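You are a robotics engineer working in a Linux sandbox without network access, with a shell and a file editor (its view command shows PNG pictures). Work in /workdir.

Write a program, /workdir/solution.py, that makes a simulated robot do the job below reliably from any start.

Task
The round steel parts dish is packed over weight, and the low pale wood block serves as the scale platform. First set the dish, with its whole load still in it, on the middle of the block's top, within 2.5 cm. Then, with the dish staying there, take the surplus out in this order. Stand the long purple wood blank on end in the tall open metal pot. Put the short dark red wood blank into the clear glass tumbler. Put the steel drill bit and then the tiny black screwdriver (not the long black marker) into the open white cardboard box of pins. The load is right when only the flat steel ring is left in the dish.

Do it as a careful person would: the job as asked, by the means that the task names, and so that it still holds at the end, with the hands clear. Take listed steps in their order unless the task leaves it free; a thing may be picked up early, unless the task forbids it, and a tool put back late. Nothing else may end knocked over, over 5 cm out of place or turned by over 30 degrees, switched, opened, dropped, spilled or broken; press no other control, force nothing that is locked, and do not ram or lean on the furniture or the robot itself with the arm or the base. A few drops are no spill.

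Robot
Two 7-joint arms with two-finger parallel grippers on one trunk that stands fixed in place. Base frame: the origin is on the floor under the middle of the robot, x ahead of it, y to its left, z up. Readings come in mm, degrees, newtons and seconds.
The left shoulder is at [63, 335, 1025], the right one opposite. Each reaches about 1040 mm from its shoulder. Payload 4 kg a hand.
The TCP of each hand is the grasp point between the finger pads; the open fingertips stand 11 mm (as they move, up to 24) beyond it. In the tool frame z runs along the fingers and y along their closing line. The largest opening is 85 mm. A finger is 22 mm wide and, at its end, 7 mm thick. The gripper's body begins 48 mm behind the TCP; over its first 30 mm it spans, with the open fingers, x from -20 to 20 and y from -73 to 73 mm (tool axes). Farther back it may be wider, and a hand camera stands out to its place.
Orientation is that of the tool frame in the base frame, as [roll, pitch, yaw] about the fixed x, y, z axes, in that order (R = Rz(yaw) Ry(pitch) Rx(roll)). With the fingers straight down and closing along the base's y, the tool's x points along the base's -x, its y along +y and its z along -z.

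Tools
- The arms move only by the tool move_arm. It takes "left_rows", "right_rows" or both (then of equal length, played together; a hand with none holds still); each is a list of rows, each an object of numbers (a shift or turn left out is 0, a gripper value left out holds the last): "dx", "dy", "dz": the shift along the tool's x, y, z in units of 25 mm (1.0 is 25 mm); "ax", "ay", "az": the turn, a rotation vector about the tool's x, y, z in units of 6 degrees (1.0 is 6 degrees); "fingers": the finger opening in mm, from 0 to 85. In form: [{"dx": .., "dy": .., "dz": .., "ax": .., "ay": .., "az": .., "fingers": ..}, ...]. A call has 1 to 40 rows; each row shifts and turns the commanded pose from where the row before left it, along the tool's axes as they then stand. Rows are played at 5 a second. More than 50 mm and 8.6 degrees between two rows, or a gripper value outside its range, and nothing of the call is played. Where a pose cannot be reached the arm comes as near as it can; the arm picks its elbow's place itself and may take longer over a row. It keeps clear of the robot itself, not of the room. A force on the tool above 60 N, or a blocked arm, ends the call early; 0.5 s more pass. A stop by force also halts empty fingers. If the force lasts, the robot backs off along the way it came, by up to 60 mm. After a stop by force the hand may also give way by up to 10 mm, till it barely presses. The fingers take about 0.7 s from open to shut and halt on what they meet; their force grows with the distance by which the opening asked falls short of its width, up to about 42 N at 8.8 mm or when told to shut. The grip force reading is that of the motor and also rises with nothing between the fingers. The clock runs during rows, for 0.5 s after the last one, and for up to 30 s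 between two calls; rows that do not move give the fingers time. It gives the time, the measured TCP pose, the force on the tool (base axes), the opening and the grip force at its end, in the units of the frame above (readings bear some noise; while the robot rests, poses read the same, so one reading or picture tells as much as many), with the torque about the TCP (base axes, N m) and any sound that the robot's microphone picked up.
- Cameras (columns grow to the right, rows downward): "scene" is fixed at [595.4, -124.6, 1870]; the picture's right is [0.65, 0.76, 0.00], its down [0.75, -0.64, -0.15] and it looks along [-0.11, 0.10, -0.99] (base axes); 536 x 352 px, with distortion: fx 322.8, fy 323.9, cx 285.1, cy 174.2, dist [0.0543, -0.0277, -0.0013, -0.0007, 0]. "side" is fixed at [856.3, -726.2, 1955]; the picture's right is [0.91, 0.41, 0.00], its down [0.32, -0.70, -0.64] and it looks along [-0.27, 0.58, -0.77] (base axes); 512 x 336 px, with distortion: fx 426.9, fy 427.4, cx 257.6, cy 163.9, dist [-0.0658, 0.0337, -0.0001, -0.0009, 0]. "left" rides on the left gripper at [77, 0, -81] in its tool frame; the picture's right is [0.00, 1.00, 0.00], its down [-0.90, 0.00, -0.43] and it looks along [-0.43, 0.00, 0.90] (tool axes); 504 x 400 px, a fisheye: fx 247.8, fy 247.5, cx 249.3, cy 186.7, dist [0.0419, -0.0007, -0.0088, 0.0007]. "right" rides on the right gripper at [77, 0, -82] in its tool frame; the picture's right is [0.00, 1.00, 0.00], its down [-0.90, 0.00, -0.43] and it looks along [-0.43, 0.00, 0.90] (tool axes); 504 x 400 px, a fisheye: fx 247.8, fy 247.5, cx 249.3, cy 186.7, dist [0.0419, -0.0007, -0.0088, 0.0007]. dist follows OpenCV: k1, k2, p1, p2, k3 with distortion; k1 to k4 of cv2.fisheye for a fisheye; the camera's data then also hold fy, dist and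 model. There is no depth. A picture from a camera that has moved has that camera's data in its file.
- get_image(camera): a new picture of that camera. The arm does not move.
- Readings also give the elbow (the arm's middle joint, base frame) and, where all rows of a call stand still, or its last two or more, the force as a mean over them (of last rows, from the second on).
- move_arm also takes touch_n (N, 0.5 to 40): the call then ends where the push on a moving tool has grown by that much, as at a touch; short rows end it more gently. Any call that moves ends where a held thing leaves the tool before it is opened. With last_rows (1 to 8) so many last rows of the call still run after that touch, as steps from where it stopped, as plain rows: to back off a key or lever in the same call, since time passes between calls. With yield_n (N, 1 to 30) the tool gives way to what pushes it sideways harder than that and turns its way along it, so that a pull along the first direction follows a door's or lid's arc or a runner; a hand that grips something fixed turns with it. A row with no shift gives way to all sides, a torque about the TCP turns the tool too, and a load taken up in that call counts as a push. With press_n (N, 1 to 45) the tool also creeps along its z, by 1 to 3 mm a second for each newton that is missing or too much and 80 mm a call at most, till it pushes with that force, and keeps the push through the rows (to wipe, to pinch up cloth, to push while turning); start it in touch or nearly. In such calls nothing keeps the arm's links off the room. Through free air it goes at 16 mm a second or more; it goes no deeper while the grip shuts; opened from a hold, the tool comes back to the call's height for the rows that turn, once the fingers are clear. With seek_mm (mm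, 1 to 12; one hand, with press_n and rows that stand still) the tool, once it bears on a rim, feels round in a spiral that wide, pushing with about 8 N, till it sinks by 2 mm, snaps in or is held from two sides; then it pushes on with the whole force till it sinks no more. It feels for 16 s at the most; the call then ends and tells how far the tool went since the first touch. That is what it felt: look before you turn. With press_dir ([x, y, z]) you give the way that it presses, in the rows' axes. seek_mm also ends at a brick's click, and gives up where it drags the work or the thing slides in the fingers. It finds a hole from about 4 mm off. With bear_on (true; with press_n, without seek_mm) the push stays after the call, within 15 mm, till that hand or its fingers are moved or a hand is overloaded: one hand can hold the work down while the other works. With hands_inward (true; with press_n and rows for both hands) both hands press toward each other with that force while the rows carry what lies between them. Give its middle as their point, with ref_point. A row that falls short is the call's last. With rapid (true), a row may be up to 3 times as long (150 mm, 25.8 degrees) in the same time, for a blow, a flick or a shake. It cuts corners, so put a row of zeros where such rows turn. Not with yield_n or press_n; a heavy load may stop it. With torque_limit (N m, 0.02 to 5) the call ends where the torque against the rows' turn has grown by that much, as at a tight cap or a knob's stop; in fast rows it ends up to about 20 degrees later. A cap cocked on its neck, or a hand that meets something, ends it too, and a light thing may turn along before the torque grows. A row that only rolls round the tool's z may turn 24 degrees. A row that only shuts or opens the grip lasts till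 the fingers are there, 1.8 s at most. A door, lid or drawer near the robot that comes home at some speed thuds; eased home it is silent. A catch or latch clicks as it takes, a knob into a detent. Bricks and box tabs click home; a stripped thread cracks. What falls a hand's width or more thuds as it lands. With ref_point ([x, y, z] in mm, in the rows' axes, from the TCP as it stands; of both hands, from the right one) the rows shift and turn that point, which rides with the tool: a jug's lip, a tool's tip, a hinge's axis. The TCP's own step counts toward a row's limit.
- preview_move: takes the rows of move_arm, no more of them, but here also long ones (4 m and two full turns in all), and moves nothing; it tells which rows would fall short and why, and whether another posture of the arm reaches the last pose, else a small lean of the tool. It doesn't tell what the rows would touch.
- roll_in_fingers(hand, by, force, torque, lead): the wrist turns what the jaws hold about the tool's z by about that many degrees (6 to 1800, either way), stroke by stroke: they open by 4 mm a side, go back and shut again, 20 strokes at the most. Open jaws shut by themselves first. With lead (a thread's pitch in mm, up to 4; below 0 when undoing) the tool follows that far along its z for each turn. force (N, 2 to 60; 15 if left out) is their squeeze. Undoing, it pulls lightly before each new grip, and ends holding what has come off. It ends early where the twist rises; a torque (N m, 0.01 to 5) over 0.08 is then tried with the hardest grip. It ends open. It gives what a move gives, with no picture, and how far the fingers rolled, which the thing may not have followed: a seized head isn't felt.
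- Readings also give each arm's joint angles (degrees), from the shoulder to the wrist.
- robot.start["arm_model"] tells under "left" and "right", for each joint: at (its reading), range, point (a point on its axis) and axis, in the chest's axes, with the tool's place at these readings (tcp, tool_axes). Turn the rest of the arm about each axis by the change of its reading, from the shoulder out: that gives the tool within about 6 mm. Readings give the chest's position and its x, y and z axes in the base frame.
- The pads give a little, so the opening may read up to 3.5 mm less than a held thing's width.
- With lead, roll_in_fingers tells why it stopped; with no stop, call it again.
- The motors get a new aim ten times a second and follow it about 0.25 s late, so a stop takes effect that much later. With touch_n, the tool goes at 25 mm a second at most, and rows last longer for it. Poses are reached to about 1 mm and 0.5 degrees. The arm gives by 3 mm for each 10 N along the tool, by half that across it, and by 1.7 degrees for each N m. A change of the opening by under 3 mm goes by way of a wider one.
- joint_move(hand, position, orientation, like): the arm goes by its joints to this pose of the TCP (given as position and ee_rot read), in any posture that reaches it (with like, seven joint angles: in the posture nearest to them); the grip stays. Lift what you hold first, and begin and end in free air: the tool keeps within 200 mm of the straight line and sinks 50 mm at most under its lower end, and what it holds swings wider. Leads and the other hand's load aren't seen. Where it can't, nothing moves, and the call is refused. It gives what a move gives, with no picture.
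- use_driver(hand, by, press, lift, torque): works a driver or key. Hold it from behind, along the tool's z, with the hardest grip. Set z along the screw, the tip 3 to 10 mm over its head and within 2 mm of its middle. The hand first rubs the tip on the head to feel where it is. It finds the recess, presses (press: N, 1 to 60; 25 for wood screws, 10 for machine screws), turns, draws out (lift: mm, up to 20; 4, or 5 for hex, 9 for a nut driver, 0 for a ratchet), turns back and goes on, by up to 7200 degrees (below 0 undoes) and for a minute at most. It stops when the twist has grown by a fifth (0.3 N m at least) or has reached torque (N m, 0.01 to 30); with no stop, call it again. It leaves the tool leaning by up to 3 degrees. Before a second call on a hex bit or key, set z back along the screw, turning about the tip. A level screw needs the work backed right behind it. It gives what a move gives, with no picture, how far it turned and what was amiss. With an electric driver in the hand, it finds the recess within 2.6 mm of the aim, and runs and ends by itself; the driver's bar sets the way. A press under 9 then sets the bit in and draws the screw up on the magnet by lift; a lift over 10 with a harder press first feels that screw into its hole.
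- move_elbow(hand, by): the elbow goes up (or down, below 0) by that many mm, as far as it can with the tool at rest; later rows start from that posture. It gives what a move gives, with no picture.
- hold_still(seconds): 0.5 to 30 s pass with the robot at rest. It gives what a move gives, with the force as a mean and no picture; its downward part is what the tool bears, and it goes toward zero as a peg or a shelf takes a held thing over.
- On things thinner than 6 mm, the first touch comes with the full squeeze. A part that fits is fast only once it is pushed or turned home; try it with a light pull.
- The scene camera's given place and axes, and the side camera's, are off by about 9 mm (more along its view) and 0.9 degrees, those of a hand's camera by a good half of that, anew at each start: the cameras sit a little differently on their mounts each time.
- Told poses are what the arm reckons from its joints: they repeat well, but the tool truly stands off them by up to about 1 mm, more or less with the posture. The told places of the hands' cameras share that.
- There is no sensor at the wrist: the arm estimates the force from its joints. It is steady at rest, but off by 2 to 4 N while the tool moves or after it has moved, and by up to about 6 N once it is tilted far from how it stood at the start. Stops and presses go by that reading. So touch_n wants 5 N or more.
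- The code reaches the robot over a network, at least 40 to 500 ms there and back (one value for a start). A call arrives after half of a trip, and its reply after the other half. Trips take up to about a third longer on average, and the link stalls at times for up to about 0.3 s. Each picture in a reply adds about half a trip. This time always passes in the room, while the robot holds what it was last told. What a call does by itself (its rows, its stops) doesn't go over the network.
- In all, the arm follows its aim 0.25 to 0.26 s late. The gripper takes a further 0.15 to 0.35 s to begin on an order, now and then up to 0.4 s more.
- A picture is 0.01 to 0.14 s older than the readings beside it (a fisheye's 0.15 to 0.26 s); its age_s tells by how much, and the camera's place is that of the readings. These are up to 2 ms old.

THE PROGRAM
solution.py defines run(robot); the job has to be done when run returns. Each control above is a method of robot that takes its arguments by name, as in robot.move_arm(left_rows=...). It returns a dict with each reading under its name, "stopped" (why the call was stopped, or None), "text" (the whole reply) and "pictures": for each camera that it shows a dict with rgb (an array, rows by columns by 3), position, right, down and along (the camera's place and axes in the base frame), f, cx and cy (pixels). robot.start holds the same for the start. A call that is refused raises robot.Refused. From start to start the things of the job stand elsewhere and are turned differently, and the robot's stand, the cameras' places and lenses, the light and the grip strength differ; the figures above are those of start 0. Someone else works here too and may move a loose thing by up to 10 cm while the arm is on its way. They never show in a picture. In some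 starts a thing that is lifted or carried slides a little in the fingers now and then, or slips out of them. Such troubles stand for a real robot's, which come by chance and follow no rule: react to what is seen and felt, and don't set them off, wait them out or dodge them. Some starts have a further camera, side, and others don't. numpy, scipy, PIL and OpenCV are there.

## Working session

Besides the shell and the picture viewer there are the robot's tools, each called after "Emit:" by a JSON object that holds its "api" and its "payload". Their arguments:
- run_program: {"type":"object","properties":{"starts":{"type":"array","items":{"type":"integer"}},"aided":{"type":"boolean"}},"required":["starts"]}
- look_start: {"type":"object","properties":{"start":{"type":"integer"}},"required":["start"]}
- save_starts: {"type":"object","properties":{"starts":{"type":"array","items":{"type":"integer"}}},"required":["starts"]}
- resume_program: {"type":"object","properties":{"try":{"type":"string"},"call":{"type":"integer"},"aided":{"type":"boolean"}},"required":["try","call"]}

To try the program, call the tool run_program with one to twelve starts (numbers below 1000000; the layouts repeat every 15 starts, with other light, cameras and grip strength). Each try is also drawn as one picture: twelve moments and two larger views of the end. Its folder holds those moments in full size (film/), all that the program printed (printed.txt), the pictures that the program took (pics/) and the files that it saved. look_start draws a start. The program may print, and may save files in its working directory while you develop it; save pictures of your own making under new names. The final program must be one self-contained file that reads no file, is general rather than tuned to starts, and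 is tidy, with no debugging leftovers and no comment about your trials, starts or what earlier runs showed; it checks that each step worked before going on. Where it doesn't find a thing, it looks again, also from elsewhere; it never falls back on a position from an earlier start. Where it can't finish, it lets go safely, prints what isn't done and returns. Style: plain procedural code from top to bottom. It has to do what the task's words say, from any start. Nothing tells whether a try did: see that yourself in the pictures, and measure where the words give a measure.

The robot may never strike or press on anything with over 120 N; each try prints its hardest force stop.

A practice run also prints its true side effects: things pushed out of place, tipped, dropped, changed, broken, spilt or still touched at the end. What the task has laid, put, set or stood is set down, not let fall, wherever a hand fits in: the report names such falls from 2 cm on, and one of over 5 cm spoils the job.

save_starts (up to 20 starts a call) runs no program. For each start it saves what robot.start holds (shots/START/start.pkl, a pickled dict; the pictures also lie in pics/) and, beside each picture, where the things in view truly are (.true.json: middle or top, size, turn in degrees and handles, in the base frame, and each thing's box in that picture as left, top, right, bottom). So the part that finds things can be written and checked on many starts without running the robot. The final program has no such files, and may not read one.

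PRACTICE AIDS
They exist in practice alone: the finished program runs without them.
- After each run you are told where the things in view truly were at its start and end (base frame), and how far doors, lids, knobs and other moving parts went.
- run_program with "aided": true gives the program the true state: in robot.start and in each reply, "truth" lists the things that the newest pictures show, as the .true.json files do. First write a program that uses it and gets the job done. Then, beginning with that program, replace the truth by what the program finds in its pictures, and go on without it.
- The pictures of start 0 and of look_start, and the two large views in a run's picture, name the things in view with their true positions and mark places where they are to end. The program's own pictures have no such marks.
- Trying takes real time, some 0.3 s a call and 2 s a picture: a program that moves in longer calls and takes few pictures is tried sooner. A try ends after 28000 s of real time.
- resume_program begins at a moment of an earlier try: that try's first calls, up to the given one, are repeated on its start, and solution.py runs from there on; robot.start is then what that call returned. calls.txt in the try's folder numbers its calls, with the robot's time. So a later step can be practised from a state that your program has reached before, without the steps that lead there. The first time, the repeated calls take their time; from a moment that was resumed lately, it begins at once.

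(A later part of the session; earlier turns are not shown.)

```bash
cd /workdir && cat src/d_shape.py src/e_view.py src/f_find.py
```

```text
# ---------------------------------------------------------------- shapes and clearance

def fingertip(width):
    """How far the fingertips stand beyond the TCP at this opening."""
    return 11 + 0.94 * (np.sqrt(57.15 ** 2 - (width / 2 - 4.9) ** 2) - 43)


def hand_balls(width):
    """The gripper as balls (x, y, z, radius) in the tool frame."""
    pad, tip = width / 2, fingertip(width)
    bend = np.arcsin(37.6 / 57.15) - np.arcsin((pad - 4.9) / 57.15) - 0.12
    knuckle = (30.6 + 31.7 * np.cos(bend), -83.4 + 31.7 * np.sin(bend))
    links = [((pad + 3.5, tip - 3.5), (pad + 3.5, tip - 35), 7, (-7.5, 0, 7.5), 3.5),
             ((pad + 8, tip - 12), (pad + 8, tip - 36), 4, (-4, 4), 4.5),
             ((pad + 9, tip - 45), (12.7, -77), 4, (-12, 12), 7.0),
             ((pad + 16, tip - 47), (pad + 25, tip - 51), 2, (-7, 7), 7.0),
             ((pad + 25, tip - 51), knuckle, 6, (-7, 7), 7.5),
             ((0, -60), (28, -60), 3, (-9, 9), 12.0),
             ((20, -74), (20, -92), 2, (0,), 24.0)]
    balls = [(x, side * y, z, radius) for a, b, count, xs, radius in links
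             for y, z in np.linspace(a, b, count) for x in xs for side in (1, -1)]
    body = [(0, 0, -112, 38), (0, 0, -145, 45), (0, 0, -190, 48), (0, 0, -240, 48), (80, 0, -101, 25),
            (50, 0, -115, 22), (-42, 0, -100, 22), (58, 24, -154, 26), (58, -24, -154, 26)]
    return np.array(balls + body)


def thing_balls(name):
    """A thing that gets carried, as balls in its own frame."""
    if name == "dish":
        around = spin(vec(z=np.arange(0, 360, 9)))[:, :3, 0]
        rings = [np.c_[around * radius + UP * z, np.full(40, size)] for radius, z, size in ((70, 15, 6), (54, 0, 12))]
        return np.r_[rings[0], rings[1], [(0, 0, 0, 21)], rings[1][::4] * (0.6, 0.6, 1, 1.75)]
    length, radius = HALF[name][0], HALF[name][1]
    if name in BLANKS:
        x, y, z = grid(np.linspace(5 - length, length - 5, int(length / 4)), (-6, 6), (-5.5, 5.5))
        return np.c_[x, y, z, x * 0 + 6]
    x = np.linspace(radius - length, length - radius, 15)
    return np.r_[np.c_[vec(x), x * 0 + radius], [(-36, 0, 0, 9.5)] if name == "bit" else np.zeros((0, 4))]


def ridden(pose, balls):
    return np.c_[apply(pose, balls[:, :3]), balls[:, 3]]


def tool_balls(cell, hand):
    """The gripper as it stands, with what it holds."""
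    balls = hand_balls(opening(cell, hand))
    return np.r_[balls, ridden(cell["hold"], thing_balls(cell["held"]))] if cell["held"] else balls


def robot_balls(cell):
    """Both arms with their grippers, in the base frame."""
    balls = []
    for hand in HANDS:
        pose, elbow = tool(cell, hand), cell["now"][hand + "_elbow"]
        shoulder = np.add(cell["arms"][hand]["point"][1], cell["now"]["chest position"])
        arm = np.linspace([shoulder, place_of(pose) - 310 * pose[:3, 2]], [elbow, elbow], 12).reshape(-1, 3)
        balls += [ridden(pose, hand_balls(opening(cell, hand))), np.c_[arm, np.full(24, 68)]]
    return np.concatenate(balls)


def lowest(poses, balls):
    return (apply(poses, balls[:, :3])[..., 2] - balls[:, 3]).min(-1)


def floor_of(name, pose):
    """Height of the face on which a thing bears others."""
    return pose[2, 3] + HALF[name][2] - DEPTH.get(name, 0)


def distance_to(name, pose, points):
    """Distance of points from a solid thing, or from a vessel's wall."""
    local = (points - place_of(pose)) @ pose[:3, :3]
    half = np.array(HALF[name])
    above = local[..., 2] - half[2]
    if name in ROUND:
        aside = np.hypot(local[..., 0], local[..., 1]) - half[0]
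    else:
        a, b = np.abs(local[..., 0]) - half[0], np.abs(local[..., 1]) - half[1]
        aside = np.where((a > 0) & (b > 0), np.hypot(a, b), np.maximum(a, b))
    aside = aside - FLARE.get(name, 0) * np.minimum(above, 0)
    over = np.abs(local[..., 2]) - half[2]
    if name in DEPTH:
        return np.hypot(aside + 1, np.maximum(over, 0)) - 1
    return np.where((aside > 0) & (over > 0), np.hypot(aside, over), np.maximum(aside, over))


def clearance(things, poses, balls):
    """For each pose, the smallest gap between the balls riding on it and the things or the bench."""
    points = apply(poses, balls[:, :3])
    gaps = points[..., 2] - BENCH
    for name, pose in things.items():
        gaps = np.minimum(gaps, distance_to(name, pose, points))
    return (gaps - balls[:, 3]).min(-1)


def without(things, *names):
    return {name: pose for name, pose in things.items() if name not in names}


def apart(a, b):
    """The level distance between two poses."""
    return np.linalg.norm(a[:2, 3] - b[:2, 3])


def is_in(things, name, vessel):
    return name in things and bool(apart(things[name], things[vessel]) < HALF[vessel][1] - 5)


def contents(things, vessel):
    return [name for name in LOAD if is_in(things, name, vessel)]


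def obstacles(cell):
    """All things but what is being carried."""
    return without(cell["things"], cell["held"], *contents(cell["things"], "dish") * (cell["held"] == "dish"))


# ---------------------------------------------------------------- pictures

def pixels(view, points):
    local = ((points - place_of(view["pose"])) @ view["pose"][:3, :3]).astype(np.float32)
    off_axis = np.hypot(local[..., 0], local[..., 1]) + 1e-6
    angle = np.minimum(np.arctan2(off_axis, local[..., 2]), 1.4)
    k = view["dist"]
    if view["model"] == "fisheye":
        radius = angle * np.polyval([k[3], k[2], k[1], k[0], 1], angle ** 2)
    else:
        radius = np.tan(angle) * np.polyval([k[1], k[0], 1], np.tan(np.minimum(angle, 0.8)) ** 2)
    scale = (radius / off_axis)[..., None] * [view["f"], view["fy"]]
    return (local[..., :2] * scale + [view["cx"], view["cy"]]).astype(np.float32)


def sample(view, points, layer="tone"):
    """The picture's values where these points appear; NaN where they are hidden or outside it."""
    where = pixels(view, points).reshape(-1, points.shape[-2], 2)
    values = cv2.remap(view[layer], where, None, cv2.INTER_LINEAR, borderValue=(np.nan,) * 4)
    return values.reshape(points.shape[:-1] + view[layer].shape[2:])


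def average(values, axis=None, prior=0.0):
    """Mean of the values that are not NaN; prior counts as that many zeros."""
    return np.nansum(values, axis) / (np.sum(~np.isnan(values), axis) + prior + 1e-9)


def covered(view, balls):
    """Picture mask of the balls."""
    mask = np.zeros(view["rgb"].shape[:2], np.uint8)
    sight = (balls[:, :3] - place_of(view["pose"])) @ view["pose"][:3, :3]
    for (u, v), local, radius in zip(pixels(view, balls[:, :3]), sight, balls[:, 3]):
        if local[2] > 1.2 * radius:
            cv2.circle(mask, (int(u), int(v)), int(view["f"] * (radius + 3) / np.linalg.norm(local)), 1, -1)
    return mask > 0


def make_view(cell, camera, picture):
    """A picture with its corrected pose and its tone: log brightness, red/green and green/blue against the bench."""
    pose = shift(np.array(picture["position"], float))
    pose[:3, :3] = np.transpose([picture["right"], picture["down"], picture["along"]])
    view = dict(picture, picture=picture, pose=pose @ cell["mounts"].get(camera, np.eye(4)))
    smooth = cv2.GaussianBlur(picture["rgb"].astype(np.float32), (0, 0), 0.6)
    view["grey"] = smooth.mean(-1)
    view["tone"] = np.log(smooth + 10) @ np.float32([[1 / 3, 1, 0], [1 / 3, -1, 1], [1 / 3, 0, -1]])
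    if camera in HANDS:
        rows, columns = np.indices(view["grey"].shape)
        view["tone"][np.hypot(columns - view["cx"], rows - view["cy"]) > 1.1 * view["f"]] = np.nan
    view["tone"][covered(view, picture["robot"])] = np.nan
    bench = sample(view, vec(*grid(np.arange(450, 1000, 12), np.arange(-600, 600, 12)), BENCH))
    bench = bench[bench[:, 1] + bench[:, 2] > 0.35]
    view["tone"] -= np.median(bench, 0) if len(bench) else 0
    return view


def look(cell, camera):
    picture = act(cell, "get_image", camera=camera)["pictures"][camera]
    return make_view(cell, camera, dict(picture, robot=robot_balls(cell)))


def blot(views, things):
    """The pictures with these things blotted out."""
    views = [dict(view, tone=view["tone"].copy()) for view in views]
    for view in views:
        for name, pose in things.items():
            view["tone"][covered(view, ridden(pose, thing_balls(name)))] = np.nan
    return views


def best_fit(score, start, spread, rounds=10, count=200):
    """The parameters near start with the highest score, by ever narrower sampling."""
    random = np.random.default_rng(0)
    best, spread = np.array(start, float), np.array(spread, float)
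    for _ in range(rounds):
        trials = best + spread * random.standard_normal((count, len(best)))
        trials[0] = best
        elite = trials[np.argsort(-score(trials))[:count // 12]]
        best, spread = elite.mean(0), 0.7 * elite.std(0) + 0.3 * spread
    return best, score(best[None])[0]


def mount_error(view, tool_pose):
    """How a hand camera sits off its told place, from the dark-to-light edges of the open finger pads."""
    edges = np.array([[(-10, 42.5, -24), (-10, 42.5, 8)], [(-9, 42.5, 9.3), (7, 42.5, 9.3)],
                      [(11, 42, 7.2), (11, 47, 7.2)], [(11, 43.7, 6), (11, 43.7, -26)],
                      [(11, 48.8, -26), (11, 48.8, -3)], [(11, 44.5, -27.2), (11, 48, -27.2)],
                      [(11, 52.4, -6), (11, 52.4, -26)]])
    ends = apply(np.linalg.inv(view["pose"]) @ tool_pose, np.concatenate([edges, edges[:, ::-1] * [1, -1, 1]]))
    outline = np.linspace(ends[:, 0], ends[:, 1], 6).reshape(-1, 3)
    across = np.tile(unit(np.cross(ends[:, 1], ends[:, 0])), (6, 1))

    def contrast(p, gap):
        to_base = view["pose"] @ np.linalg.inv(standing(p))
        light, dark = (sample(view, apply(to_base, outline + way * gap * across), "grey") for way in (1, -1))
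        return average(np.tanh((light - dark) / (light + dark + 10) * 2), -1) - 0.002 * p[:, 3] ** 2

    rough, _ = best_fit(lambda p: contrast(p, 1.6), [0, 0, 0, 0], [4.5, 4.5, 4.5, 0.2], 6, 2000)
    return standing(best_fit(lambda p: contrast(p, 0.5), rough, [1, 1, 1.5, 0.3], 12, 300)[0])


# ---------------------------------------------------------------- finding things by their outline

def outline(name):
    """48 points round a thing as seen from above, their outward directions, and points inside it."""
    if name in RODS:
        half = np.concatenate([np.linspace((*a, 0), (*b, 0), count) for a, b, count in PROFILE[name]])
        outward = np.array([unit(vec(a[1] - b[1], b[0] - a[0])) for a, b, count in PROFILE[name] for _ in range(count)])
        inside = np.concatenate([half[:12] * (1, part, 1) for part in (-0.6, 0, 0.6)])
        return np.r_[half, half * (1, -1, 1)], np.r_[outward, outward * (1, -1, 1)], inside
    if name in ROUND:
        outward, along = spin(vec(z=np.arange(48) * 7.5))[:, :3, 0], 0
    else:
        outward = spin(vec(z=np.arange(48) // 12 * 90))[:, :3, 0]
        along = np.cross(UP, outward) * np.tile(np.linspace(-0.9, 0.9, 12), 4)[:, None]
    edge = (outward + along + UP) * RIM[name]
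    return edge, outward, np.concatenate([edge[::3] * (part, part, 1) for part in (0.3, 0.55, 0.8)])


def change(a, b):
    return np.tanh(np.sqrt((a - b) ** 2 @ np.float32([1, 12, 12])) / 0.3)


def likeness(tones, name):
    """How near the tones are to the thing's own, from 0 to 1."""
    return 1 / (1 + np.sum(((tones - TONE[name][0]) / TONE[name][1]) ** 2, -1))


def edge_marks(views, name, poses, blur=1.0):
    """For each picture, pose and outline point, how clearly an edge runs there; NaN where it is hidden."""
    edge, outward, _ = outline(name)
    marks = []
    for view in views:
        gap = blur * 1.5 * np.linalg.norm(place_of(poses[0]) - place_of(view["pose"])) / view["f"]
        on, outer, inner, onward = (sample(view, apply(poses, edge + gap * way))
                                    for way in (0, outward, -outward, np.cross(UP, outward)))
        mark = (change(on, outer) + change(on, inner)) / 2 - 0.5 * change(on, onward)
        if name in RODS:
            mark -= 0.4 * change(outer, sample(view, apply(poses, edge + 2.5 * gap * outward))) - 0.1
        marks.append(mark)
    return np.array(marks)


def edge_fit(views, name, poses, blur=1.0):
    """How well the pictures show an edge all along the thing's outline, from 0 to about 1."""
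    sides = average(edge_marks(views, name, poses, blur).reshape(len(views), -1, 4, 12), (0, 3), 3)
    return 0.7 * sides.mean(-1) + 0.3 * sides.min(-1)


def outline_fit(views, name, poses, blur=1.0):
    """The fit of the edge, weighed by the tones that show inside it and, for the dark hollows, by light around them."""
    edge, outward, inside = outline(name)
    weight = average(likeness(np.array([sample(view, apply(poses, inside)) for view in views]), name), (0, 2), 3)
    if name in ("box", "pot"):
        walls = np.array([sample(view, apply(poses, edge + 5 * outward)) for view in views])
        weight *= average(np.clip(2 * walls[..., 0] + 1.4, 0, 1), (0, 2))
    return weight * edge_fit(views, name, poses, blur)


def edge_peaks(views, name, z, low, high, count):
    """Likely x, y, z, yaw of a thing within a rectangle, from the pictures laid flat at its outline's height."""
    edge, outward, _ = outline(name)
    step, pad = 2.0 if name in UPRIGHTS else 1.2, 44
    xs, ys = (np.arange(a - pad * step, b + (pad + 1) * step, step) for a, b in zip(low, high))
    angles = np.radians(np.arange(12) * 30, dtype=np.float32)[:, None, None]
    marks, seen = np.float32(0), np.float32(0.5)
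    for view in views:
        flat = sample(view, vec(xs[:, None], ys, z + edge[0, 2])) * np.float32([1, 3.5, 3.5])
        gx, gy = np.gradient(flat, axis=(0, 1))
        xx, yy, xy = (cv2.GaussianBlur(dot(a, b), (5, 5), 0.8) for a, b in ((gx, gx), (gy, gy), (gx, gy)))
        lead = (xx - yy) * np.cos(angles) + 2 * xy * np.sin(angles)
        marks = marks + np.nan_to_num(np.maximum(lead, 0) / np.sqrt((xx + yy + 0.01) * (xx + yy + 1e-4)))
        seen = seen + ~np.isnan(xx)
    marks /= seen
    best, best_yaw = -1.0, 0
    for yaw in range(0, 1 if name in ROUND else 360 if name in RODS else 180, 5):
        turn = spin(vec(z=yaw))
        offsets = pad + np.rint(apply(turn, edge)[:, :2] / step).astype(int)
        bins = np.rint(heading(apply(turn, outward)) / 15).astype(int) % 12
        parts = [marks[k, i:i - 2 * pad, j:j - 2 * pad] for (i, j), k in zip(offsets, bins)]
        sides = np.array([sum(parts[first:first + 12]) for first in range(0, 48, 12)])
        score = sides.mean(0) + sides.min(0)
        best, best_yaw = np.maximum(score, best), np.where(score > best, yaw, best_yaw)
    peaks = []
    for _ in range(count):
        i, j = np.unravel_index(best.argmax(), best.shape)
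        peaks.append([xs[pad + i], ys[pad + j], z, best_yaw[i, j]])
        best[max(i - 6, 0):i + 7, max(j - 6, 0):j + 7] = -1
    return peaks


def find_outline(views, name, z, low, high):
    """Pose and fit of a level thing whose middle is at height z, within a rectangle."""
    spread = np.array([3, 3, 0, 3 * (name not in ROUND)])

    def best_of(starts):
        fits = [best_fit(lambda p: outline_fit(views, name, standing(p), 1.6), start, spread, 4, 60) for start in starts]
        return max(fits, key=lambda fit: fit[1])[0]

    start = best_of(edge_peaks(views, name, z, low, high, 8 if name in UPRIGHTS else 14))
    if name in RODS:
        slide, flip = grid((-24, -12, 0, 12, 24), (0, 180))
        start = best_of(np.c_[apply(standing(start), vec(slide)), start[3] + flip])
    best = best_fit(lambda p: edge_fit(views, name, standing(p)), start, spread / 2, 8, 100)[0]
    return standing(best), outline_fit(views, name, standing(best[None]))[0]


# ---------------------------------------------------------------- finding the blanks by hue and edges

def colour(tones, name):
    """Above zero on the blank's hue, even where glare has paled it, and below zero elsewhere."""
    local = (tones - np.float32(GREY)) @ np.float32(spin(vec(HUE[name]))[:3, :3])
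    return np.tanh((local[..., 1] - 1.5 * np.abs(local[..., 2]) - 0.12) / 0.06)


def blank_edges(name):
    """Points on a blank's twelve edges, the edges' directions, and the two faces that meet there."""
    parts = []
    for axis, count in enumerate((int(HALF[name][0] / 5), 4, 4)):
        along, a, b = grid(np.linspace(-1, 1, 2 * count + 1)[1::2], (-1, 1), (-1, 1))
        parts.append(np.roll([vec(along, a, b), vec(1, 0 * a), vec(0, a, b)], axis, -1))
    points, ways, faces = np.concatenate(parts, 1)
    return points * HALF[name], ways, faces


def blank_fit(views, name, poses, blur=1.0):
    """How well the pictures show the blank's visible edges with its colour inside them, up to about 1."""
    points, ways, faces = blank_edges(name)
    total = 0.0
    for view in views:
        sight = apply(np.linalg.inv(poses), place_of(view["pose"])[None]) - points
        shown, across = (sight * faces > 0).sum(-1), np.cross(ways, unit(sight))
        gap = blur * 1.5 * np.linalg.norm(sight, axis=-1) / view["f"] * np.sign(dot(across, faces))
        on, outer, inner = (sample(view, apply(poses, points + way * gap[..., None] * unit(across))) for way in (0, 1, -1))
        mark = (change(on, outer) + change(on, inner)) / 2 - 0.15
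        mark += 0.15 * (colour(inner, name) + np.where(shown == 2, 1, -1) * colour(outer, name))
        total += np.nansum(mark * np.linalg.norm(across, axis=-1) * np.array([0, 1, 0.5])[shown], -1)
    return 2 * total / (len(points) * len(views))


def colour_patch(views, name, z, low, high):
    """The x, y of the largest patch of the blank's colour, in the pictures laid flat at height z."""
    xs, ys = (np.arange(a, b, 2.0) for a, b in zip(low, high))
    flat = np.nan_to_num([colour(sample(view, vec(xs[:, None], ys, z)), name) for view in views])
    mask = cv2.morphologyEx(np.uint8(flat.sum(0) + flat.max(0) > 0.3), cv2.MORPH_OPEN, np.ones((4, 4)))
    _, labels, stats, _ = cv2.connectedComponentsWithStats(mask)
    rows, columns = np.nonzero(labels == (1 + stats[1:, cv2.CC_STAT_AREA].argmax() if len(stats) > 1 else -1))
    return np.c_[xs[rows], ys[columns]]


def find_blank(views, name, floor, low, high):
    """Pose and fit of a blank that lies on or leans over a floor, within a rectangle."""
    patch = colour_patch(views, name, floor + 25, np.subtract(low, 30), np.add(high, 30))
    if not len(patch):
        return np.eye(4), 0.0
    yaw = heading(np.linalg.eigh(np.cov(patch.T))[1][:, 1])

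    def pose(p):
        return standing(p) @ spin(vec(y=p[..., 4]))

    def score(p, blur):
        underside = p[:, 2] - HALF[name][2] - HALF[name][0] * np.abs(np.sin(np.radians(p[:, 4])))
        return blank_fit(views, name, pose(p), blur) - 0.03 * np.maximum(floor - underside, 0)

    rough = [best_fit(lambda p: score(p, 2.5), [*patch.mean(0), floor + 17, yaw + turn, 0], [wide, wide, 6, wide, 4], 6, 250)
             for turn, wide in ((0, 4), (0, 12), (90, 12))]
    best, fit = best_fit(lambda p: score(p, 1), max(rough, key=lambda fit: fit[1])[0], [1.5, 1.5, 3, 1, 3], 10, 150)
    return pose(best), fit
```

```bash
cd /workdir && cat src/g_plan.py src/h_see.py
```

```text
# ---------------------------------------------------------------- planning grips, set-downs and viewpoints

def tightness(gap, wanted):
    """A cost that grows as a gap falls short of the wanted one."""
    return np.where(gap < -1, np.inf, 6 * np.clip(1 - gap / wanted, 0, None) ** 2)


def grips_on(things, name):
    """Tool poses that grip the thing, the opening to come with, and what each costs."""
    if name == "dish":
        bearing, roll = grid(np.arange(0, 360, 15), (90, -90))
        grips = things[name] @ spin(vec(z=bearing)) @ shift(vec(63.5, 0, -4)) @ pointing(180, 20, roll) @ shift(vec(z=-24.5))
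        balls, parts = hand_balls(22), {part: things[part] for part in LOAD if part in things}
        cost = tightness(clearance(parts, grips, balls), 8) + tightness(clearance(without(things, name, *LOAD), grips, balls), 25)
        return grips, np.full(len(grips), 22), cost
    alongs, leans, widths, over_underside = GRIPS[name]
    along, lean, roll, end = grid(alongs, leans, (0, 180), (0, 180) if name in BLANKS else (0,))
    grips = things[name] @ spin(vec(z=end)) @ shift(vec(along)) @ pointing(0, lean, roll) @ shift(vec(z=-16))
    corners = np.c_[vec((-11, 11), 0, fingertip(10)), (0, 0)]
    depth = over_underside - HALF[name][2] - lowest(np.linalg.inv(things[name]) @ grips, corners)
    back = np.maximum(depth, 0) / np.cos(np.radians(lean))
    grips = grips @ shift(vec(z=-back))
    parts = {part: things[part] for part in BLANKS + RODS if part in things and part != name}
    fixed = without(things, *LOAD)
    costs = np.array([tightness(clearance(parts, grips, hand_balls(width)) + 2, 7) + 12 / (width - 2 * HALF[name][1])
                      + tightness(clearance(fixed, grips, hand_balls(width)), 7) for width in widths])
    cost = costs.min(0) + (back / 7) ** 2 * (name in BLANKS) + (lean / 18) ** 2 * (name in RODS)
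    return grips, np.take(widths, costs.argmin(0)), cost


def spots_for(things, name, yaw):
    """Poses in which the thing may be let go, and what each costs."""
    goal = JOBS[name]
    if name == "dish":
        choices = yaw, 0, 0, 0, 0
    elif name == "purple":
        choices = np.arange(0, 360, 15), (-90, 90), 0, 0, 0
    elif name == "red":
        choices = np.arange(0, 360, 30), (-90, -75, -60, -45, 45, 60, 75, 90), (-15, -10, -5, 0, 5, 10, 15), 0, (0, 4, 8, 13, 20)
    else:
        gaps = (0, 5, 10, 16) if name == "bit" else (10, 16)
        choices = heading(things[goal][:3, 0]) + np.array([0, 180]), (-24, -12, 0, 12, 24), 0, (-30, -15, 0, 15, 30), gaps
    bearing, pitch, along, roll, gap = grid(*choices)
    spots = shift(place_of(things[goal])) @ spin(vec(z=bearing)) @ shift(vec(along, roll * 0.45)) @ spin(vec(y=pitch))
    spots[:, 2, 3] = floor_of(goal, things[goal]) + np.abs(spots[:, 2, :3]) @ HALF[name] + gap
    cost = gap / 3 + (np.abs(pitch) + np.abs(roll)) / 12 * (name in RODS)
    if name == "red":
        cost += tightness(clearance({goal: things[goal]}, spots, thing_balls(name)), 6)
    return spots @ spin(vec(roll)), cost


def best_release(cell, things, hand, name, hold, yaw=None, near=None):
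    """The tool pose for letting go of a thing held like this, and its cost."""
    spots, cost = spots_for(things, name, yaw)
    poses = spots @ np.linalg.inv(hold)
    keep = (poses[:, 2, 2] < -0.4) & (poses[:, 2, 3] > spots[:, 2, 3]) & np.isfinite(cost)
    if not keep.any():
        return None, np.inf
    poses, cost, balls = poses[keep], cost[keep], hand_balls(RELEASE[name])
    cost += np.maximum(posture(cell, hand, poses)[1], posture(cell, hand, raised(poses, 110))[1])
    others = without(things, name, JOBS[name], *LOAD)
    cost += tightness(clearance(others, poses, balls), 20)
    cost += tightness(clearance({JOBS[name]: things[JOBS[name]]}, poses, balls), 6)
    if near is not None:
        cost += 3 * np.linalg.norm(poses[:, :3, :3] - near[:3, :3], axis=(1, 2))
    return poses[cost.argmin()], cost.min()


def best_transfer(cell, things, name, yaw=None):
    """The cheapest way to bring a thing to its place: hand, grip, opening and the pose for letting go."""
    grips, widths, grip_cost = grips_on(things, name)
    for failed in cell["failed grips"]:
        grip_cost = grip_cost + 3 * (np.linalg.norm((grips - failed) * (1, 1, 1, 0.02), axis=(1, 2)) < 0.4)
    best = {"cost": np.inf}
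    for hand in HANDS:
        joints, strain = posture(cell, hand, grips)
        costs = grip_cost + np.maximum(strain, posture(cell, hand, raised(grips, 65))[1]) + 0.7 * (hand != cell["busy"])
        for index in np.argsort(costs):
            if costs[index] >= best["cost"]:
                break
            release, cost = best_release(cell, things, hand, name, np.linalg.inv(grips[index]) @ things[name], yaw)
            if name == "dish" and cost < np.inf:
                way = posture(cell, hand, raised(line(grips[index], release, 40), 100))
                cost += way[1].max() if np.abs(np.diff([joints[index], *way[0]], axis=0)).max() < 60 else np.inf
            if costs[index] + cost < best["cost"]:
                best = dict(cost=costs[index] + cost, hand=hand, grip=grips[index], width=widths[index], release=release, yaw=yaw)
    return best


def best_dish_transfer(cell):
    """As best_transfer, with the dish turned so that its parts can be taken out well afterwards."""
    things, best = cell["things"], {"cost": np.inf}
    for turn in (0, 25, -25, 55, -55, 90, -90, 130, -130, 170):
        if abs(turn) / 15 + 14 > best["cost"]:
            break
        yaw = heading(things["dish"][:3, 0]) + turn
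        plan = best_transfer(cell, things, "dish", yaw)
        carry = spots_for(things, "dish", yaw)[0][0] @ np.linalg.inv(things["dish"])
        later = dict(things, **{name: carry @ things[name] for name in ["dish"] + contents(things, "dish")})
        plan["cost"] += abs(turn) / 15
        for name in BLANKS + RODS:
            if name in later and plan["cost"] < best["cost"]:
                plan["cost"] += min(best_transfer(cell, later, name)["cost"], 40 if name in BLANKS else 20)
                del later[name]
        best = min(best, plan, key=lambda option: option["cost"])
    return best


def exposure(things, points):
    """A cost for holding something out towards the bench's front edge, or over a vessel."""
    front = min(things[name][0, 3] for name in UPRIGHTS)
    over = [np.linalg.norm(points[:, :2] - things[name][:2, 3], axis=1) < 60 for name in VESSELS]
    return np.clip(front - points[:, 0], 0, None) / 10 + 3 * np.any(over, 0)


def viewpoints(cell, hand, name, turns):
    """Tool poses with one of these turns from which the hand's camera sees the thing well, its bearings from there, and their costs."""
    camera = shift(vec(77, 0, -81.5)) @ spin(vec(y=-25.5))
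    balls = tool_balls(cell, hand) if cell["held"] else hand_balls(85)
    x, y, z, index = grid(np.arange(-200, 201, 40), np.arange(-200, 201, 40), (150, 200), np.arange(len(turns)))
    target = apply(cell["things"][name], outline(name if name in UPRIGHTS else "ring")[0][::4])
    poses = shift(target.mean(0) + vec(x, y, z) - (turns[index] @ camera)[:, :3, 3]) @ turns[index]
    sight = unit(apply(np.linalg.inv(poses @ camera), target))
    local = apply(np.linalg.inv(camera), balls[:, :3])
    reach = np.sqrt(np.clip(1 - (balls[:, 3] + 4) ** 2 / dot(local, local), 0, 1))
    front = local[:, 2] > 30
    hidden = (np.float32(sight) @ np.float32(unit(local[front])).T > reach[front]).any(-1)
    hidden |= (np.abs(sight[..., 0]) > 0.6) | (sight[..., 2] < 0.62)
    cost = 14 * hidden.mean(-1) + (np.hypot(x, y) / z / 0.55) ** 2 + z / 80 + 4 * (1 - sight[..., 2].mean(-1))
    keep = np.argsort(cost)[:700]
    poses, cost = poses[keep], cost[keep]
    if cell["held"]:
        cost += exposure(cell["things"], place_of(poses @ cell["hold"]))
    gap = np.minimum(clearance(obstacles(cell), poses, balls), lowest(poses, balls) - BENCH - 35)
    return poses, unit(vec(x, y, z))[keep], cost + posture(cell, hand, poses)[1] + tightness(gap - 22, 25)


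# ---------------------------------------------------------------- keeping track of the things

def search(views, name, floor, low, high):
    if name in BLANKS:
        return find_blank(views, name, floor, low, high)
    return find_outline(views, name, floor + HALF[name][2], low, high)


def locate(cell, views, name, low, high, floor=BENCH):
    """Looks for a thing on a floor within a rectangle, and notes its pose if it is there."""
    pose, fit = search(views, name, floor, low, high) if views else (None, 0)
    if fit > FOUND[name]:
        cell["things"][name] = pose
    return fit > FOUND[name]


def relocate(cell, views, name):
    """Finds an upright thing again in close pictures, where it last stood or around there; what lies in it moves along."""
    things = cell["things"]
    old = things[name]
    floors = {BENCH, floor_of("block", things["block"])} if name == "dish" else {BENCH}
    for reach in (10, 120):
        for floor in sorted(floors, key=lambda z: abs(z + HALF[name][2] - old[2, 3])):
            pose, fit = search(views, name, floor, old[:2, 3] - reach, old[:2, 3] + reach)
            if fit > 0.11 and edge_fit(views, name, pose[None])[0] > CONFIRMED[name]:
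                for part in contents(things, name):
                    things[part] = shift(place_of(pose) - place_of(old)) @ things[part]
                things[name] = pose
                return True
    return False


def is_missing(views, name, pose, needed):
    """Whether the needed number of points on a thing's noted rim are in plain view, and yet show no edge."""
    marks = edge_marks(views, name, shift(vec(*grid(np.arange(-4, 5), np.arange(-4, 5)))) @ pose)
    return np.sum(~np.isnan(marks), (0, 2)).min() >= needed and average(marks, (0, 2), 4).max() < 0.47


def shows_elsewhere(cell, views, name):
    """Whether the pictures show the thing away from its noted place; only then is the note changed."""
    before = dict(cell["things"])
    if relocate(cell, views, name) and apart(before[name], cell["things"][name]) > 12:
        return True
    cell["things"].update(before)
    return False


def keep_track(cell):
    """Follows the vessels in the fixed camera's picture; tells whether one of them has been moved."""
    held = {cell["held"]: tool(cell, cell["busy"]) @ cell["hold"]} if cell["held"] else {}
    views = blot([look(cell, "scene")], held)
    return any([is_missing(views, name, cell["things"][name], 20) and shows_elsewhere(cell, views, name) for name in VESSELS])


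def read_dish(cell, views, names):
    """Looks for these parts in the dish, and gives the names of those that are there."""
    dish, found = cell["things"]["dish"], []
    low, high, floor = dish[:2, 3] - 45, dish[:2, 3] + 45, floor_of("dish", dish)
    for group in ("purple",), ("red",), RODS, ("ring",):
        group = [name for name in group if name in names]
        if len(group) > 1:
            bit, screwdriver = (search(views, name, floor, low, high)[1] for name in group)
            group = group[::-1] if screwdriver > 1.2 * bit else group
        for name in group:
            if locate(cell, views, name, low, high, floor):
                found.append(name)
                views = blot(views, {name: cell["things"][name]})
    return found


def refit(views, name, pose, axes, spread):
    """Improves a pose by small shifts and turns along the given axes."""
    fit = blank_fit if name in BLANKS else edge_fit
    spread = np.array(spread, float)

    def moved(p):
        return axes @ shift(p[..., :3]) @ spin(p[..., 3:]) @ np.linalg.inv(axes) @ pose

    def score(p, blur):
        return fit(views, name, moved(p), blur) - 0.004 * np.sum((p / (spread + 0.01)) ** 2, -1)

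    rough, _ = best_fit(lambda p: score(p, 2.5), np.zeros(6), 1.5 * spread, 5, 300)
    best, best_score = best_fit(lambda p: score(p, 1), rough, spread / 2, 8, 150)
    return moved(best), best_score


def survey(cell):
    """Looks over the whole bench with both hands, each time from other places; the first time also sights their cameras in."""
    views, aside = [], (0, 110, -70)[cell["surveys"] % 3]
    cell["surveys"] += 1
    for hand, side in (("left", 1), ("right", -1)):
        pair = []
        for x, y, lean in ((480, 220, 25), (690, 140, 37)):
            travel(cell, hand, shift(vec(x, side * (y + aside), 1220)) @ pointing(-side * (lean - 25), lean), fingers=85)
            act(cell, "hold_still", seconds=0.5)
            pair.append(look(cell, hand))
        if hand not in cell["mounts"]:
            both = dict(pair[1], grey=(pair[0]["grey"] + pair[1]["grey"]) / 2)
            cell["mounts"][hand] = mount_error(both, tool(cell, hand))
            pair = [make_view(cell, hand, view["picture"]) for view in pair]
        views += pair
    return views


def sight_in(cell, view):
    """Works out how the fixed camera sits off its told place, from where the upright things show in its picture."""
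    def score(p, blur):
        to_told = view["pose"] @ np.linalg.inv(view["pose"] @ standing(p))
        return sum(edge_fit([view], name, to_told @ cell["things"][name], blur) for name in UPRIGHTS)

    rough, _ = best_fit(lambda p: score(p, 2), np.zeros(4), (20, 20, 12, 0.8), 5, 1500)
    cell["mounts"]["scene"] = standing(best_fit(lambda p: score(p, 1), rough, (3, 3, 8, 0.4), 8, 200)[0])


def inspect(cell, name, count=1, turn=None):
    """Close pictures of a thing from different sides, shunning sides that were used lately."""
    options = {}
    for hand in [cell["busy"]] if cell["held"] else HANDS:
        outward = heading(place_of(cell["things"][name]) - vec(63, 335 if hand == "left" else -335))
        turns = pointing(*grid(outward + np.array([-35, 0, 35]), (10, 22, 35, 50))) if turn is None else turn[None]
        options[hand] = viewpoints(cell, hand, name, shift(-place_of(turns)) @ turns)
    hand = min(options, key=lambda hand: options[hand][2].min() + 3 * (hand != cell["busy"]))
    (poses, bearings, costs), views = options[hand], []
    for seen, bearing in cell["sides used"]:
        costs = costs + 2.5 * (seen == name) * (bearings @ bearing > 0.97)
    for _ in range(count + 2):
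        pick = np.argmin(costs + np.linalg.norm((poses - tool(cell, hand)) * (1, 1, 1, 0.004), axis=(1, 2)))
        if len(views) == count or costs[pick] == np.inf:
            break
        if travel(cell, hand, poses[pick], fingers=None if cell["held"] else 85):
            act(cell, "hold_still", seconds=0.5)
            views.append(look(cell, hand))
            cell["sides used"].append((name, bearings[pick]))
        elif cell["held"] and not holding(cell):
            break
        costs = costs + 10 * (bearings @ bearings[pick] > 0.9)
    return views


def look_for(cell, name, count=1):
    """Close pictures in which an upright thing has been found again; the whole bench is searched if it has gone."""
    for attempt in range(3):
        if attempt == 2:
            locate(cell, survey(cell), name, *BENCH_AREA)
        views = inspect(cell, name, count)
        if views and relocate(cell, views, name):
            return views
    return []


def find_on_bench(cell, name):
    """Looks for a part on the bench, around where it was last."""
    for reach in (130, 20):
        spot = cell["things"][name][:2, 3]
        if not locate(cell, inspect(cell, name, 2), name, spot - reach, spot + reach):
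            return False
    return True


def find(cell, name):
    """Notes where the dish or a part now lies, and what lies beside it; tells whether it was found."""
    things = cell["things"]
    strayed = name in cell["handled"] and not is_in(things, name, "dish")
    if strayed and find_on_bench(cell, name):
        return True
    views = look_for(cell, "dish", 2)
    if views and name in ["dish"] + read_dish(cell, views, [part for part in JOBS if part not in cell["done"]]):
        return True
    if name in BLANKS:
        return locate(cell, survey(cell), name, *BENCH_AREA) and find_on_bench(cell, name)
    return name in cell["handled"] and name in RODS and not strayed and find_on_bench(cell, name)
```

```bash
cd /workdir && cat src/i_job.py; cat dev/wrap.py dev/off.py dev/build.sh dev/fault.sh
```

```text
# ---------------------------------------------------------------- picking up and setting down

def holding(cell):
    """Whether the held thing is still between the fingers."""
    low, high = HELD[cell["held"]]
    return low < opening(cell, cell["busy"]) < high


def note_release(cell):
    """Notes that the held thing has left the hand, and where."""
    things, name = cell["things"], cell["held"]
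    carry = tool(cell, cell["busy"]) @ cell["hold"] @ np.linalg.inv(things[name])
    for part in [name] + (contents(things, name) if name == "dish" else []):
        things[part] = carry @ things[part]
    cell["held"], cell["sides used"] = None, []


def lower(cell, goal):
    """Moves gently to the goal until something is touched; gives the distance that is left."""
    hand = cell["busy"]
    follow(cell, hand, line(tool(cell, hand), goal, 5), touch=8)
    return np.linalg.norm(place_of(goal) - place_of(tool(cell, hand)))


def let_go(cell):
    hand, name = cell["busy"], cell["held"]
    note_release(cell)
    set_fingers(cell, hand, RELEASE[name])
    now = tool(cell, hand)
    follow(cell, hand, line(now, shift((-now[:3, 2] if name == "dish" else UP) * 65) @ now, 13))


def pick(cell, name):
    """Grips and lifts a thing that has just been seen; gives the plan, or None if that did not work."""
    things = cell["things"]
    plan = best_dish_transfer(cell) if name == "dish" else best_transfer(cell, things, name)
    if plan["cost"] == np.inf:
        return None
    hand, grip, seen = plan["hand"], plan["grip"], things[name]
    back = -grip[:3, 2] if name == "dish" else UP
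    onward = line(raised(grip, 90), raised(plan["release"], 60), 40) if name == "dish" else [raised(grip, 60)]
    if not travel(cell, hand, shift(back * 55) @ grip, [grip, *onward], plan["width"]):
        cell["failed grips"].append(grip)
        return None
    act(cell, "hold_still", seconds=0.5)
    views = [look(cell, hand)]
    for thing in ["dish"] * is_in(things, name, "dish") + [name] * (name != "dish"):
        pose, fit = refit(views, thing, things[thing], things[thing], (1.5, 1.5, 0, 0, 0, 0) if thing == "dish" else (0.3, 2, 0, 0, 0, 1.5))
        if fit < CONFIRMED[thing]:
            cell["failed grips"].append(grip)
            return None
    if keep_track(cell):
        return None
    things[name], grip = pose, pose @ np.linalg.inv(seen) @ grip
    follow(cell, hand, line(tool(cell, hand), shift(back * 35) @ grip, 10))
    if lower(cell, grip) < (2 if name in RODS else 5):
        set_fingers(cell, hand, 0)
        cell["held"], cell["hold"] = name, np.linalg.inv(tool(cell, hand)) @ pose
        if holding(cell):
            follow(cell, hand, sweep(tool(cell, hand), raised(grip, 45), UP, 0, 9))
            cell["sides used"] = []
            keep_track(cell)
            return plan
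        cell["held"] = None
        set_fingers(cell, hand, plan["width"])
    cell["failed grips"].append(grip)
    follow(cell, hand, line(tool(cell, hand), shift(back * 55) @ grip, 15))
    return None


def see_hold(cell, views, correct=True):
    """Corrects how the held thing sits in the fingers, and gives the pictures with it blotted out."""
    name, now = cell["held"], tool(cell, cell["busy"])
    if correct:
        pose, _ = refit(views, name, now @ cell["hold"], now @ shift(vec(z=15)), (3, 0.5, 2, 2 * (name == "dish"), 4, 0))
        cell["hold"] = np.linalg.inv(now) @ pose
    return blot(views, {name: now @ cell["hold"]})


def hover(cell, plan):
    """Brings the held thing to just over its place, as hold and place are now known."""
    things, name, hand = cell["things"], cell["held"], cell["busy"]
    release, cost = best_release(cell, things, hand, name, cell["hold"], plan["yaw"], plan["release"])
    if cost == np.inf:
        return False
    top = things[JOBS[name]][2, 3] + HALF[JOBS[name]][2]
    above = raised(release, top + 22 - lowest(release, tool_balls(cell, hand)))
    plan["release"], now = release, tool(cell, hand)
    if apart(now, above) < 15 and np.linalg.norm(turn_between(now, above)) < 10:
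        return not follow(cell, hand, line(now, above, 10))
    return travel(cell, hand, above, [release])


def set_down(cell, release):
    """Lowers the held thing into its place; a rod that catches on the rim is eased along its length."""
    hand, is_rod = cell["busy"], cell["held"] in RODS
    left = lower(cell, raised(release, -2))
    for nudge in (0, 9, -9):
        if is_rod and 14 <= left < 34 and holding(cell):
            goal = shift(nudge * (release @ cell["hold"])[:3, 0] * (1, 1, 0)) @ release
            lower(cell, raised(goal, left + 4))
            left = lower(cell, raised(goal, -2))
    return left < (34 if is_rod else 14)


def put(cell, plan):
    """Takes the held thing to its place and lets go of it there, if that can be done."""
    hand, name = cell["busy"], cell["held"]
    goal = JOBS[name]
    for _ in range(4):
        views = inspect(cell, goal, turn=plan["release"]) if holding(cell) else []
        if not (views and holding(cell) and relocate(cell, see_hold(cell, views), goal) and hover(cell, plan)):
            continue
        act(cell, "hold_still", seconds=0.5)
        views = see_hold(cell, [look(cell, hand)], name not in RODS)
        gone = is_missing(views, goal, cell["things"][goal], 8) if goal in VESSELS else shows_elsewhere(cell, views, goal)
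        if gone or not holding(cell) or not hover(cell, plan):
            continue
        above = tool(cell, hand)
        if set_down(cell, plan["release"]) and holding(cell):
            return let_go(cell)
        if holding(cell):
            follow(cell, hand, line(tool(cell, hand), above, 15))


def put_aside(cell, turn):
    """Sets the held thing down, turned as given, where the dish first stood, or else on whatever is below it."""
    hand, name = cell["busy"], cell["held"]
    release = shift(vec(*cell["free spot"], BENCH + HALF[name][2]) - place_of(turn)) @ turn @ np.linalg.inv(cell["hold"])
    if not travel(cell, hand, raised(release, 60), [release]):
        release = raised(tool(cell, hand), BENCH - lowest(tool(cell, hand), tool_balls(cell, hand)))
    if holding(cell):
        lower(cell, release)
        let_go(cell)


# ---------------------------------------------------------------- the job

def dish_is_placed(cell):
    things = cell["things"]
    return things["dish"][2, 3] > floor_of("block", things["block"]) + 10 and apart(things["dish"], things["block"]) < 18


def has_arrived(cell, name):
    """Looks whether a thing that has left the hand is in its place."""
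    things, goal = cell["things"], JOBS[name]
    if name == "dish":
        views = look_for(cell, "dish")
        return bool(views) and dish_is_placed(cell) and not shows_elsewhere(cell, blot(views, {name: things[name]}), goal)
    released = things.pop(name)
    views = look_for(cell, goal)
    things[name] = released
    if name in RODS or not views:
        return bool(views) and is_in(things, name, goal)
    spot, z = things[goal][:2, 3], things[goal][2, 3] + HALF[goal][2] + 10 if name == "purple" else floor_of(goal, things[goal]) + 15
    return len(colour_patch(views, name, z, spot - 28, spot + 28)) > 50


def do_step(cell, name):
    """Brings one thing to its place, trying again from wherever it lies."""
    cell["failed grips"], misses = [], 0
    for _ in range(9):
        if find(cell, name):
            origin = cell["things"][name]
            if name == "dish" and name not in cell["handled"]:
                cell["free spot"] = origin[:2, 3]
            plan = pick(cell, name)
            if plan is None:
                continue
            put(cell, plan)
            if cell["held"] and holding(cell):
                put_aside(cell, origin)
            if cell["held"]:
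                note_release(cell)
            cell["handled"].append(name)
        else:
            misses += 1
        if name in cell["handled"] and has_arrived(cell, name):
            return True
        if misses == 3:
            break
    return False


def find_uprights(cell):
    overview = look(cell, "scene")
    unwind_wrists(cell)
    for _ in range(3):
        views = survey(cell)
        if all([name in cell["things"] or locate(cell, views, name, *BENCH_AREA) for name in UPRIGHTS]):
            sight_in(cell, overview)
            return True
    return False


def last_look(cell):
    """What is amiss with the dish and its load."""
    views = look_for(cell, "dish", 2)
    if not views:
        return ["the dish was not seen at the end"]
    left = read_dish(cell, views, LOAD)
    faults = [f"the {name} part seems to be in the dish still" for name in left if name != "ring"]
    faults += ["the ring was not seen in the dish"] * ("ring" not in left)
    return faults + ["the dish is not on the middle of the block"] * (not dish_is_placed(cell))


def run(robot):
    cell = {"robot": robot, "now": dict(robot.start), "arms": robot.start["arm_model"], "mounts": {}, "things": {},
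            "busy": None, "held": None, "hold": None, "done": [], "handled": [], "failed grips": [], "sides used": [], "surveys": 0}
    if find_uprights(cell):
        for name in JOBS:
            if do_step(cell, name):
                cell["done"].append(name)
            elif name not in RODS or is_in(cell["things"], name, "dish"):
                break
    faults = [f"{name} to {goal}" for name, goal in JOBS.items() if name not in cell["done"]] or last_look(cell)
    park(cell, cell["busy"])
    print("Not done: " + "; ".join(faults) if faults else "Done: only the ring is left in the dish on the block.")


# ======== development logging ========
import pickle, time, traceback
_N={'dish':'steel parts dish','block':'low wood block','purple':'purple wood blank','red':'red hardwood blank','pot':'tin pot','tumbler':'tumbler','bit':'20 mm Forstner bit','box':'box of panel pins','screwdriver':'mini screwdriver','ring':'opener plate'}
_S=dict(truth={},n=0,cell=None,calls=0,where=[],rel={})
np.set_printoptions(precision=1,suppress=True,linewidth=200)
def L(*a):
    t=_S['cell']['now']['t'] if _S['cell'] else 0
    open('log.txt','a').write(f"{t:6.1f} c{_S['calls']} "+' '.join(map(str,a))+'\n')
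def _true(name):
    t=_S['truth'].get(_N[name]); return None if t is None else np.array(t['centre'],float)
def _watch(cell,r,what):
    carried=[cell['held']] if cell['held'] else []
    if 'dish' in carried: carried+=list(LOAD)
    for t in r.get('truth',[]):
        if 'centre' not in t: continue
        old=_S['truth'].get(t['name'])
        if old and np.linalg.norm(np.subtract(old['centre'],t['centre']))>3 and t['name'] not in [_N[n] for n in carried]:
            L('MOVED',t['name'],old['centre'],old.get('yaw'),'->',t['centre'],t.get('yaw'),t.get('tilt'),'during',what,_S['where'][-2:],'tcp',cell['busy'] and place_of(tool(cell,cell['busy'])))
        _S['truth'][t['name']]=t
    for h,n in [(cell['busy'],cell['held'])]*bool(cell['held']):
        if any(t['name']==_N[n] for t in r.get('truth',[])):
            rel=(np.linalg.inv(tool(cell,h))@np.r_[_true(n),1])[:3]; old=_S['rel'].get(n)
            if old is None or np.linalg.norm(old-rel)>2.5: L('INHAND',n,rel,'tilt',_S['truth'][_N[n]]['tilt'],'w',opening(cell,h),_S['where'][-2:]); _S['rel'][n]=rel
_act=act
def act(cell,control,**k):
    _S['cell']=cell; r=_act(cell,control,**k); _S['calls']+=1
    if control=='preview_move': return r
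    if r.get('stopped'): L('STOP',control,r['stopped'],[np.array(cell['now'][h+'_force']) for h in HANDS if h==cell['busy']])
    for line_ in r.get('text','').split('\n'):
        if 'sound' in line_.lower() or 'heard' in line_.lower(): L('SOUND',line_[:200])
    _watch(cell,r,control)
    if control=='get_image':
        _S['n']+=1
        if SAVE: pickle.dump(dict(pictures=r['pictures'],truth=dict(_S['truth']),mounts=cell['mounts'],extra=dict(things=dict(cell['things']),held={cell['busy']:(cell['held'],cell['hold'])} if cell['held'] else {},done=list(cell['done']),where=list(_S['where'])),state={a:b for a,b in cell['now'].items() if a not in('pictures','truth','text')}),open(f"v{_S['n']:02d}.pkl",'wb'))
    return r
def _wrap(fn,show):
    f=globals()[fn]
    def g(*a,**k):
        _S['where'].append(fn+''.join(':'+x for x in a if isinstance(x,str)))
        try: r=f(*a,**k)
        finally: _S['where'].pop()
        s=show(r,*a,**k)
        if s is not None: L(fn,s)
        return r
    globals()[fn]=g
def _err(name,pose):
    t=_true(name); return f"{name} at {place_of(pose).round()} yaw {heading(pose[:3,0]):.0f} pitch {np.degrees(np.arcsin(np.clip(pose[2,0],-1,1))):.0f}"+('' if t is None else f" err {place_of(pose)-t}")
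_wrap('find_outline',lambda r,v,n,*a,**k:f"v{_S['n']} {_err(n,r[0])} fit {r[1]:.2f}")
_wrap('find_blank',lambda r,v,n,*a,**k:f"v{_S['n']} {_err(n,r[0])} fit {r[1]:.2f}")
_wrap('refit',lambda r,v,n,p,*a,**k:f"v{_S['n']} {_err(n,r[0])} fit {r[1]:.2f} by {place_of(r[0])-place_of(p)} {turn_between(p,r[0])}")
_wrap('travel',lambda r,c,h,g,*a,**k:None if r else f"FAILED {h} {place_of(g)} {np.array(c['now'][h+'_joint angles'])} want {posture(c,h,g)}")
_wrap('swing',lambda r,c,h,g:f"{h} {place_of(g)} {_S['where']}")
_wrap('lower',lambda r,c,g:f"left {r:.1f} force {np.array(c['now'][c['busy']+'_force'])} w {opening(c,c['busy'])}")
_wrap('set_fingers',lambda r,c,h,w:f"{w} -> {opening(c,h)}")
_tl=lambda q:round(float(np.degrees(np.arccos(-q[2,2]))))
_wrap('pick',lambda r,c,n:f"{n} "+('NONE' if r is None else f"{r['hand']} cost {r['cost']:.1f} w{r['width']} tilt {_tl(r['grip'])}>{_tl(r['release'])} yaw {r['yaw']}"))
_wrap('put',lambda r,c,p:f"held {c['held']} w {opening(c,c['busy'])}")
_wrap('put_aside',lambda r,c,p:"!!")
_wrap('has_arrived',lambda r,c,n:f"{n} {r} true {_true(n)} tilt {_S['truth'].get(_N[n],{}).get('tilt')} goal {_true(JOBS[n])}")
_wrap('hover',lambda r,c,p:None if r else 'FAILED')
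_wrap('relocate',lambda r,c,v,n:None if r or 'shows_elsewhere' in _S['where'][-1] else f'{n} False !!')
_wrap('is_missing',lambda r,v,n,p,k:f'{n} {k} ??' if r else None)
_wrap('sight_in',lambda r,c,v:f"{place_of(c['mounts']['scene'])}")
_wrap('shows_elsewhere',lambda r,c,v,n:f"{n} !!" if r else None)
_wrap('find',lambda r,c,n:None if r else f"{n} NOT FOUND !!")
_wrap('survey',lambda r,c:f"{c['surveys']}")
_wrap('colour_patch',lambda r,v,n,*a:f"{n} {len(r)}" if 'has_arrived' in _S['where'][-1] else None)
_wrap('last_look',lambda r,c:f"{r}")
_wrap('inspect',lambda r,*a,**k:None)
_wrap('do_step',lambda r,c,n:f"{n} {r} =========")
_run=run
def run(robot):
    try: _run(robot)
    except Exception: L(traceback.format_exc()); print('CRASH')
    L('END')
import pickle,glob,sys,time,numpy as np,cv2,os,warnings
for f in sorted(glob.glob('/workdir/src/*.py')): exec(compile(open(f).read(),f,'exec'))
NAMES={'dish':'steel parts dish','block':'low wood block','purple':'purple wood blank','red':'red hardwood blank','pot':'tin pot','tumbler':'tumbler','bit':'20 mm Forstner bit','box':'box of panel pins','screwdriver':'mini screwdriver'}
RUNS=sorted(glob.glob('/workdir/runs/00[67]_*'))
ARMS=pickle.load(open('/workdir/shots/0/start.pkl','rb'))['arm_model']
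def load(path,mounts={}):
    r=pickle.load(open(path,'rb')); cam,p=list(r['pictures'].items())[0]
    cell=dict(now=r['state'],mounts=mounts,held=None,things={})
    t=r['truth']; t={x['name']:x for x in t} if isinstance(t,list) else t
    cell['arms']=ARMS; p['robot']=robot_balls(cell); mounts=mounts or r.get('mounts',{}); cell['mounts']=mounts; v=make_view(cell,cam,p); v['extra']=r.get('extra'); v['cam']=cam; v['cell']=cell; v['truth']={k:t[n] for k,n in NAMES.items() if n in t}
    return v
def sheet(ims,cols,out):
    h=max(i.shape[0] for i in ims); w=max(i.shape[1] for i in ims)
    ims=[np.pad(i,((0,h-i.shape[0]),(0,w-i.shape[1]),(0,0))) for i in ims]
    while len(ims)%cols: ims.append(ims[0]*0)
    cv2.imwrite(out,np.vstack([np.hstack(ims[i:i+cols]) for i in range(0,len(ims),cols)])[...,::-1])
np.set_printoptions(precision=2,suppress=True,linewidth=200)
#!/bin/sh
# usage: build.sh final | build.sh CHEAT SAVE
cd /workdir
if [ "$1" = final ]; then cat src/*.py > solution.py; else (cat src/*.py; echo "CHEAT=$1; SAVE=$2"; cat dev/wrap.py) > solution.py; fi
python3 -c "exec(open('solution.py').read())"; wc -l solution.py
#!/bin/sh
cd /workdir
(cat src/*.py; echo "CHEAT=0; SAVE=1; FAULTS=$1; FSEED=${2:-0}"; cat dev/wrap.py dev/faults.py) > solution.py
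python3 -c "exec(open('solution.py').read())"; wc -l solution.py
```

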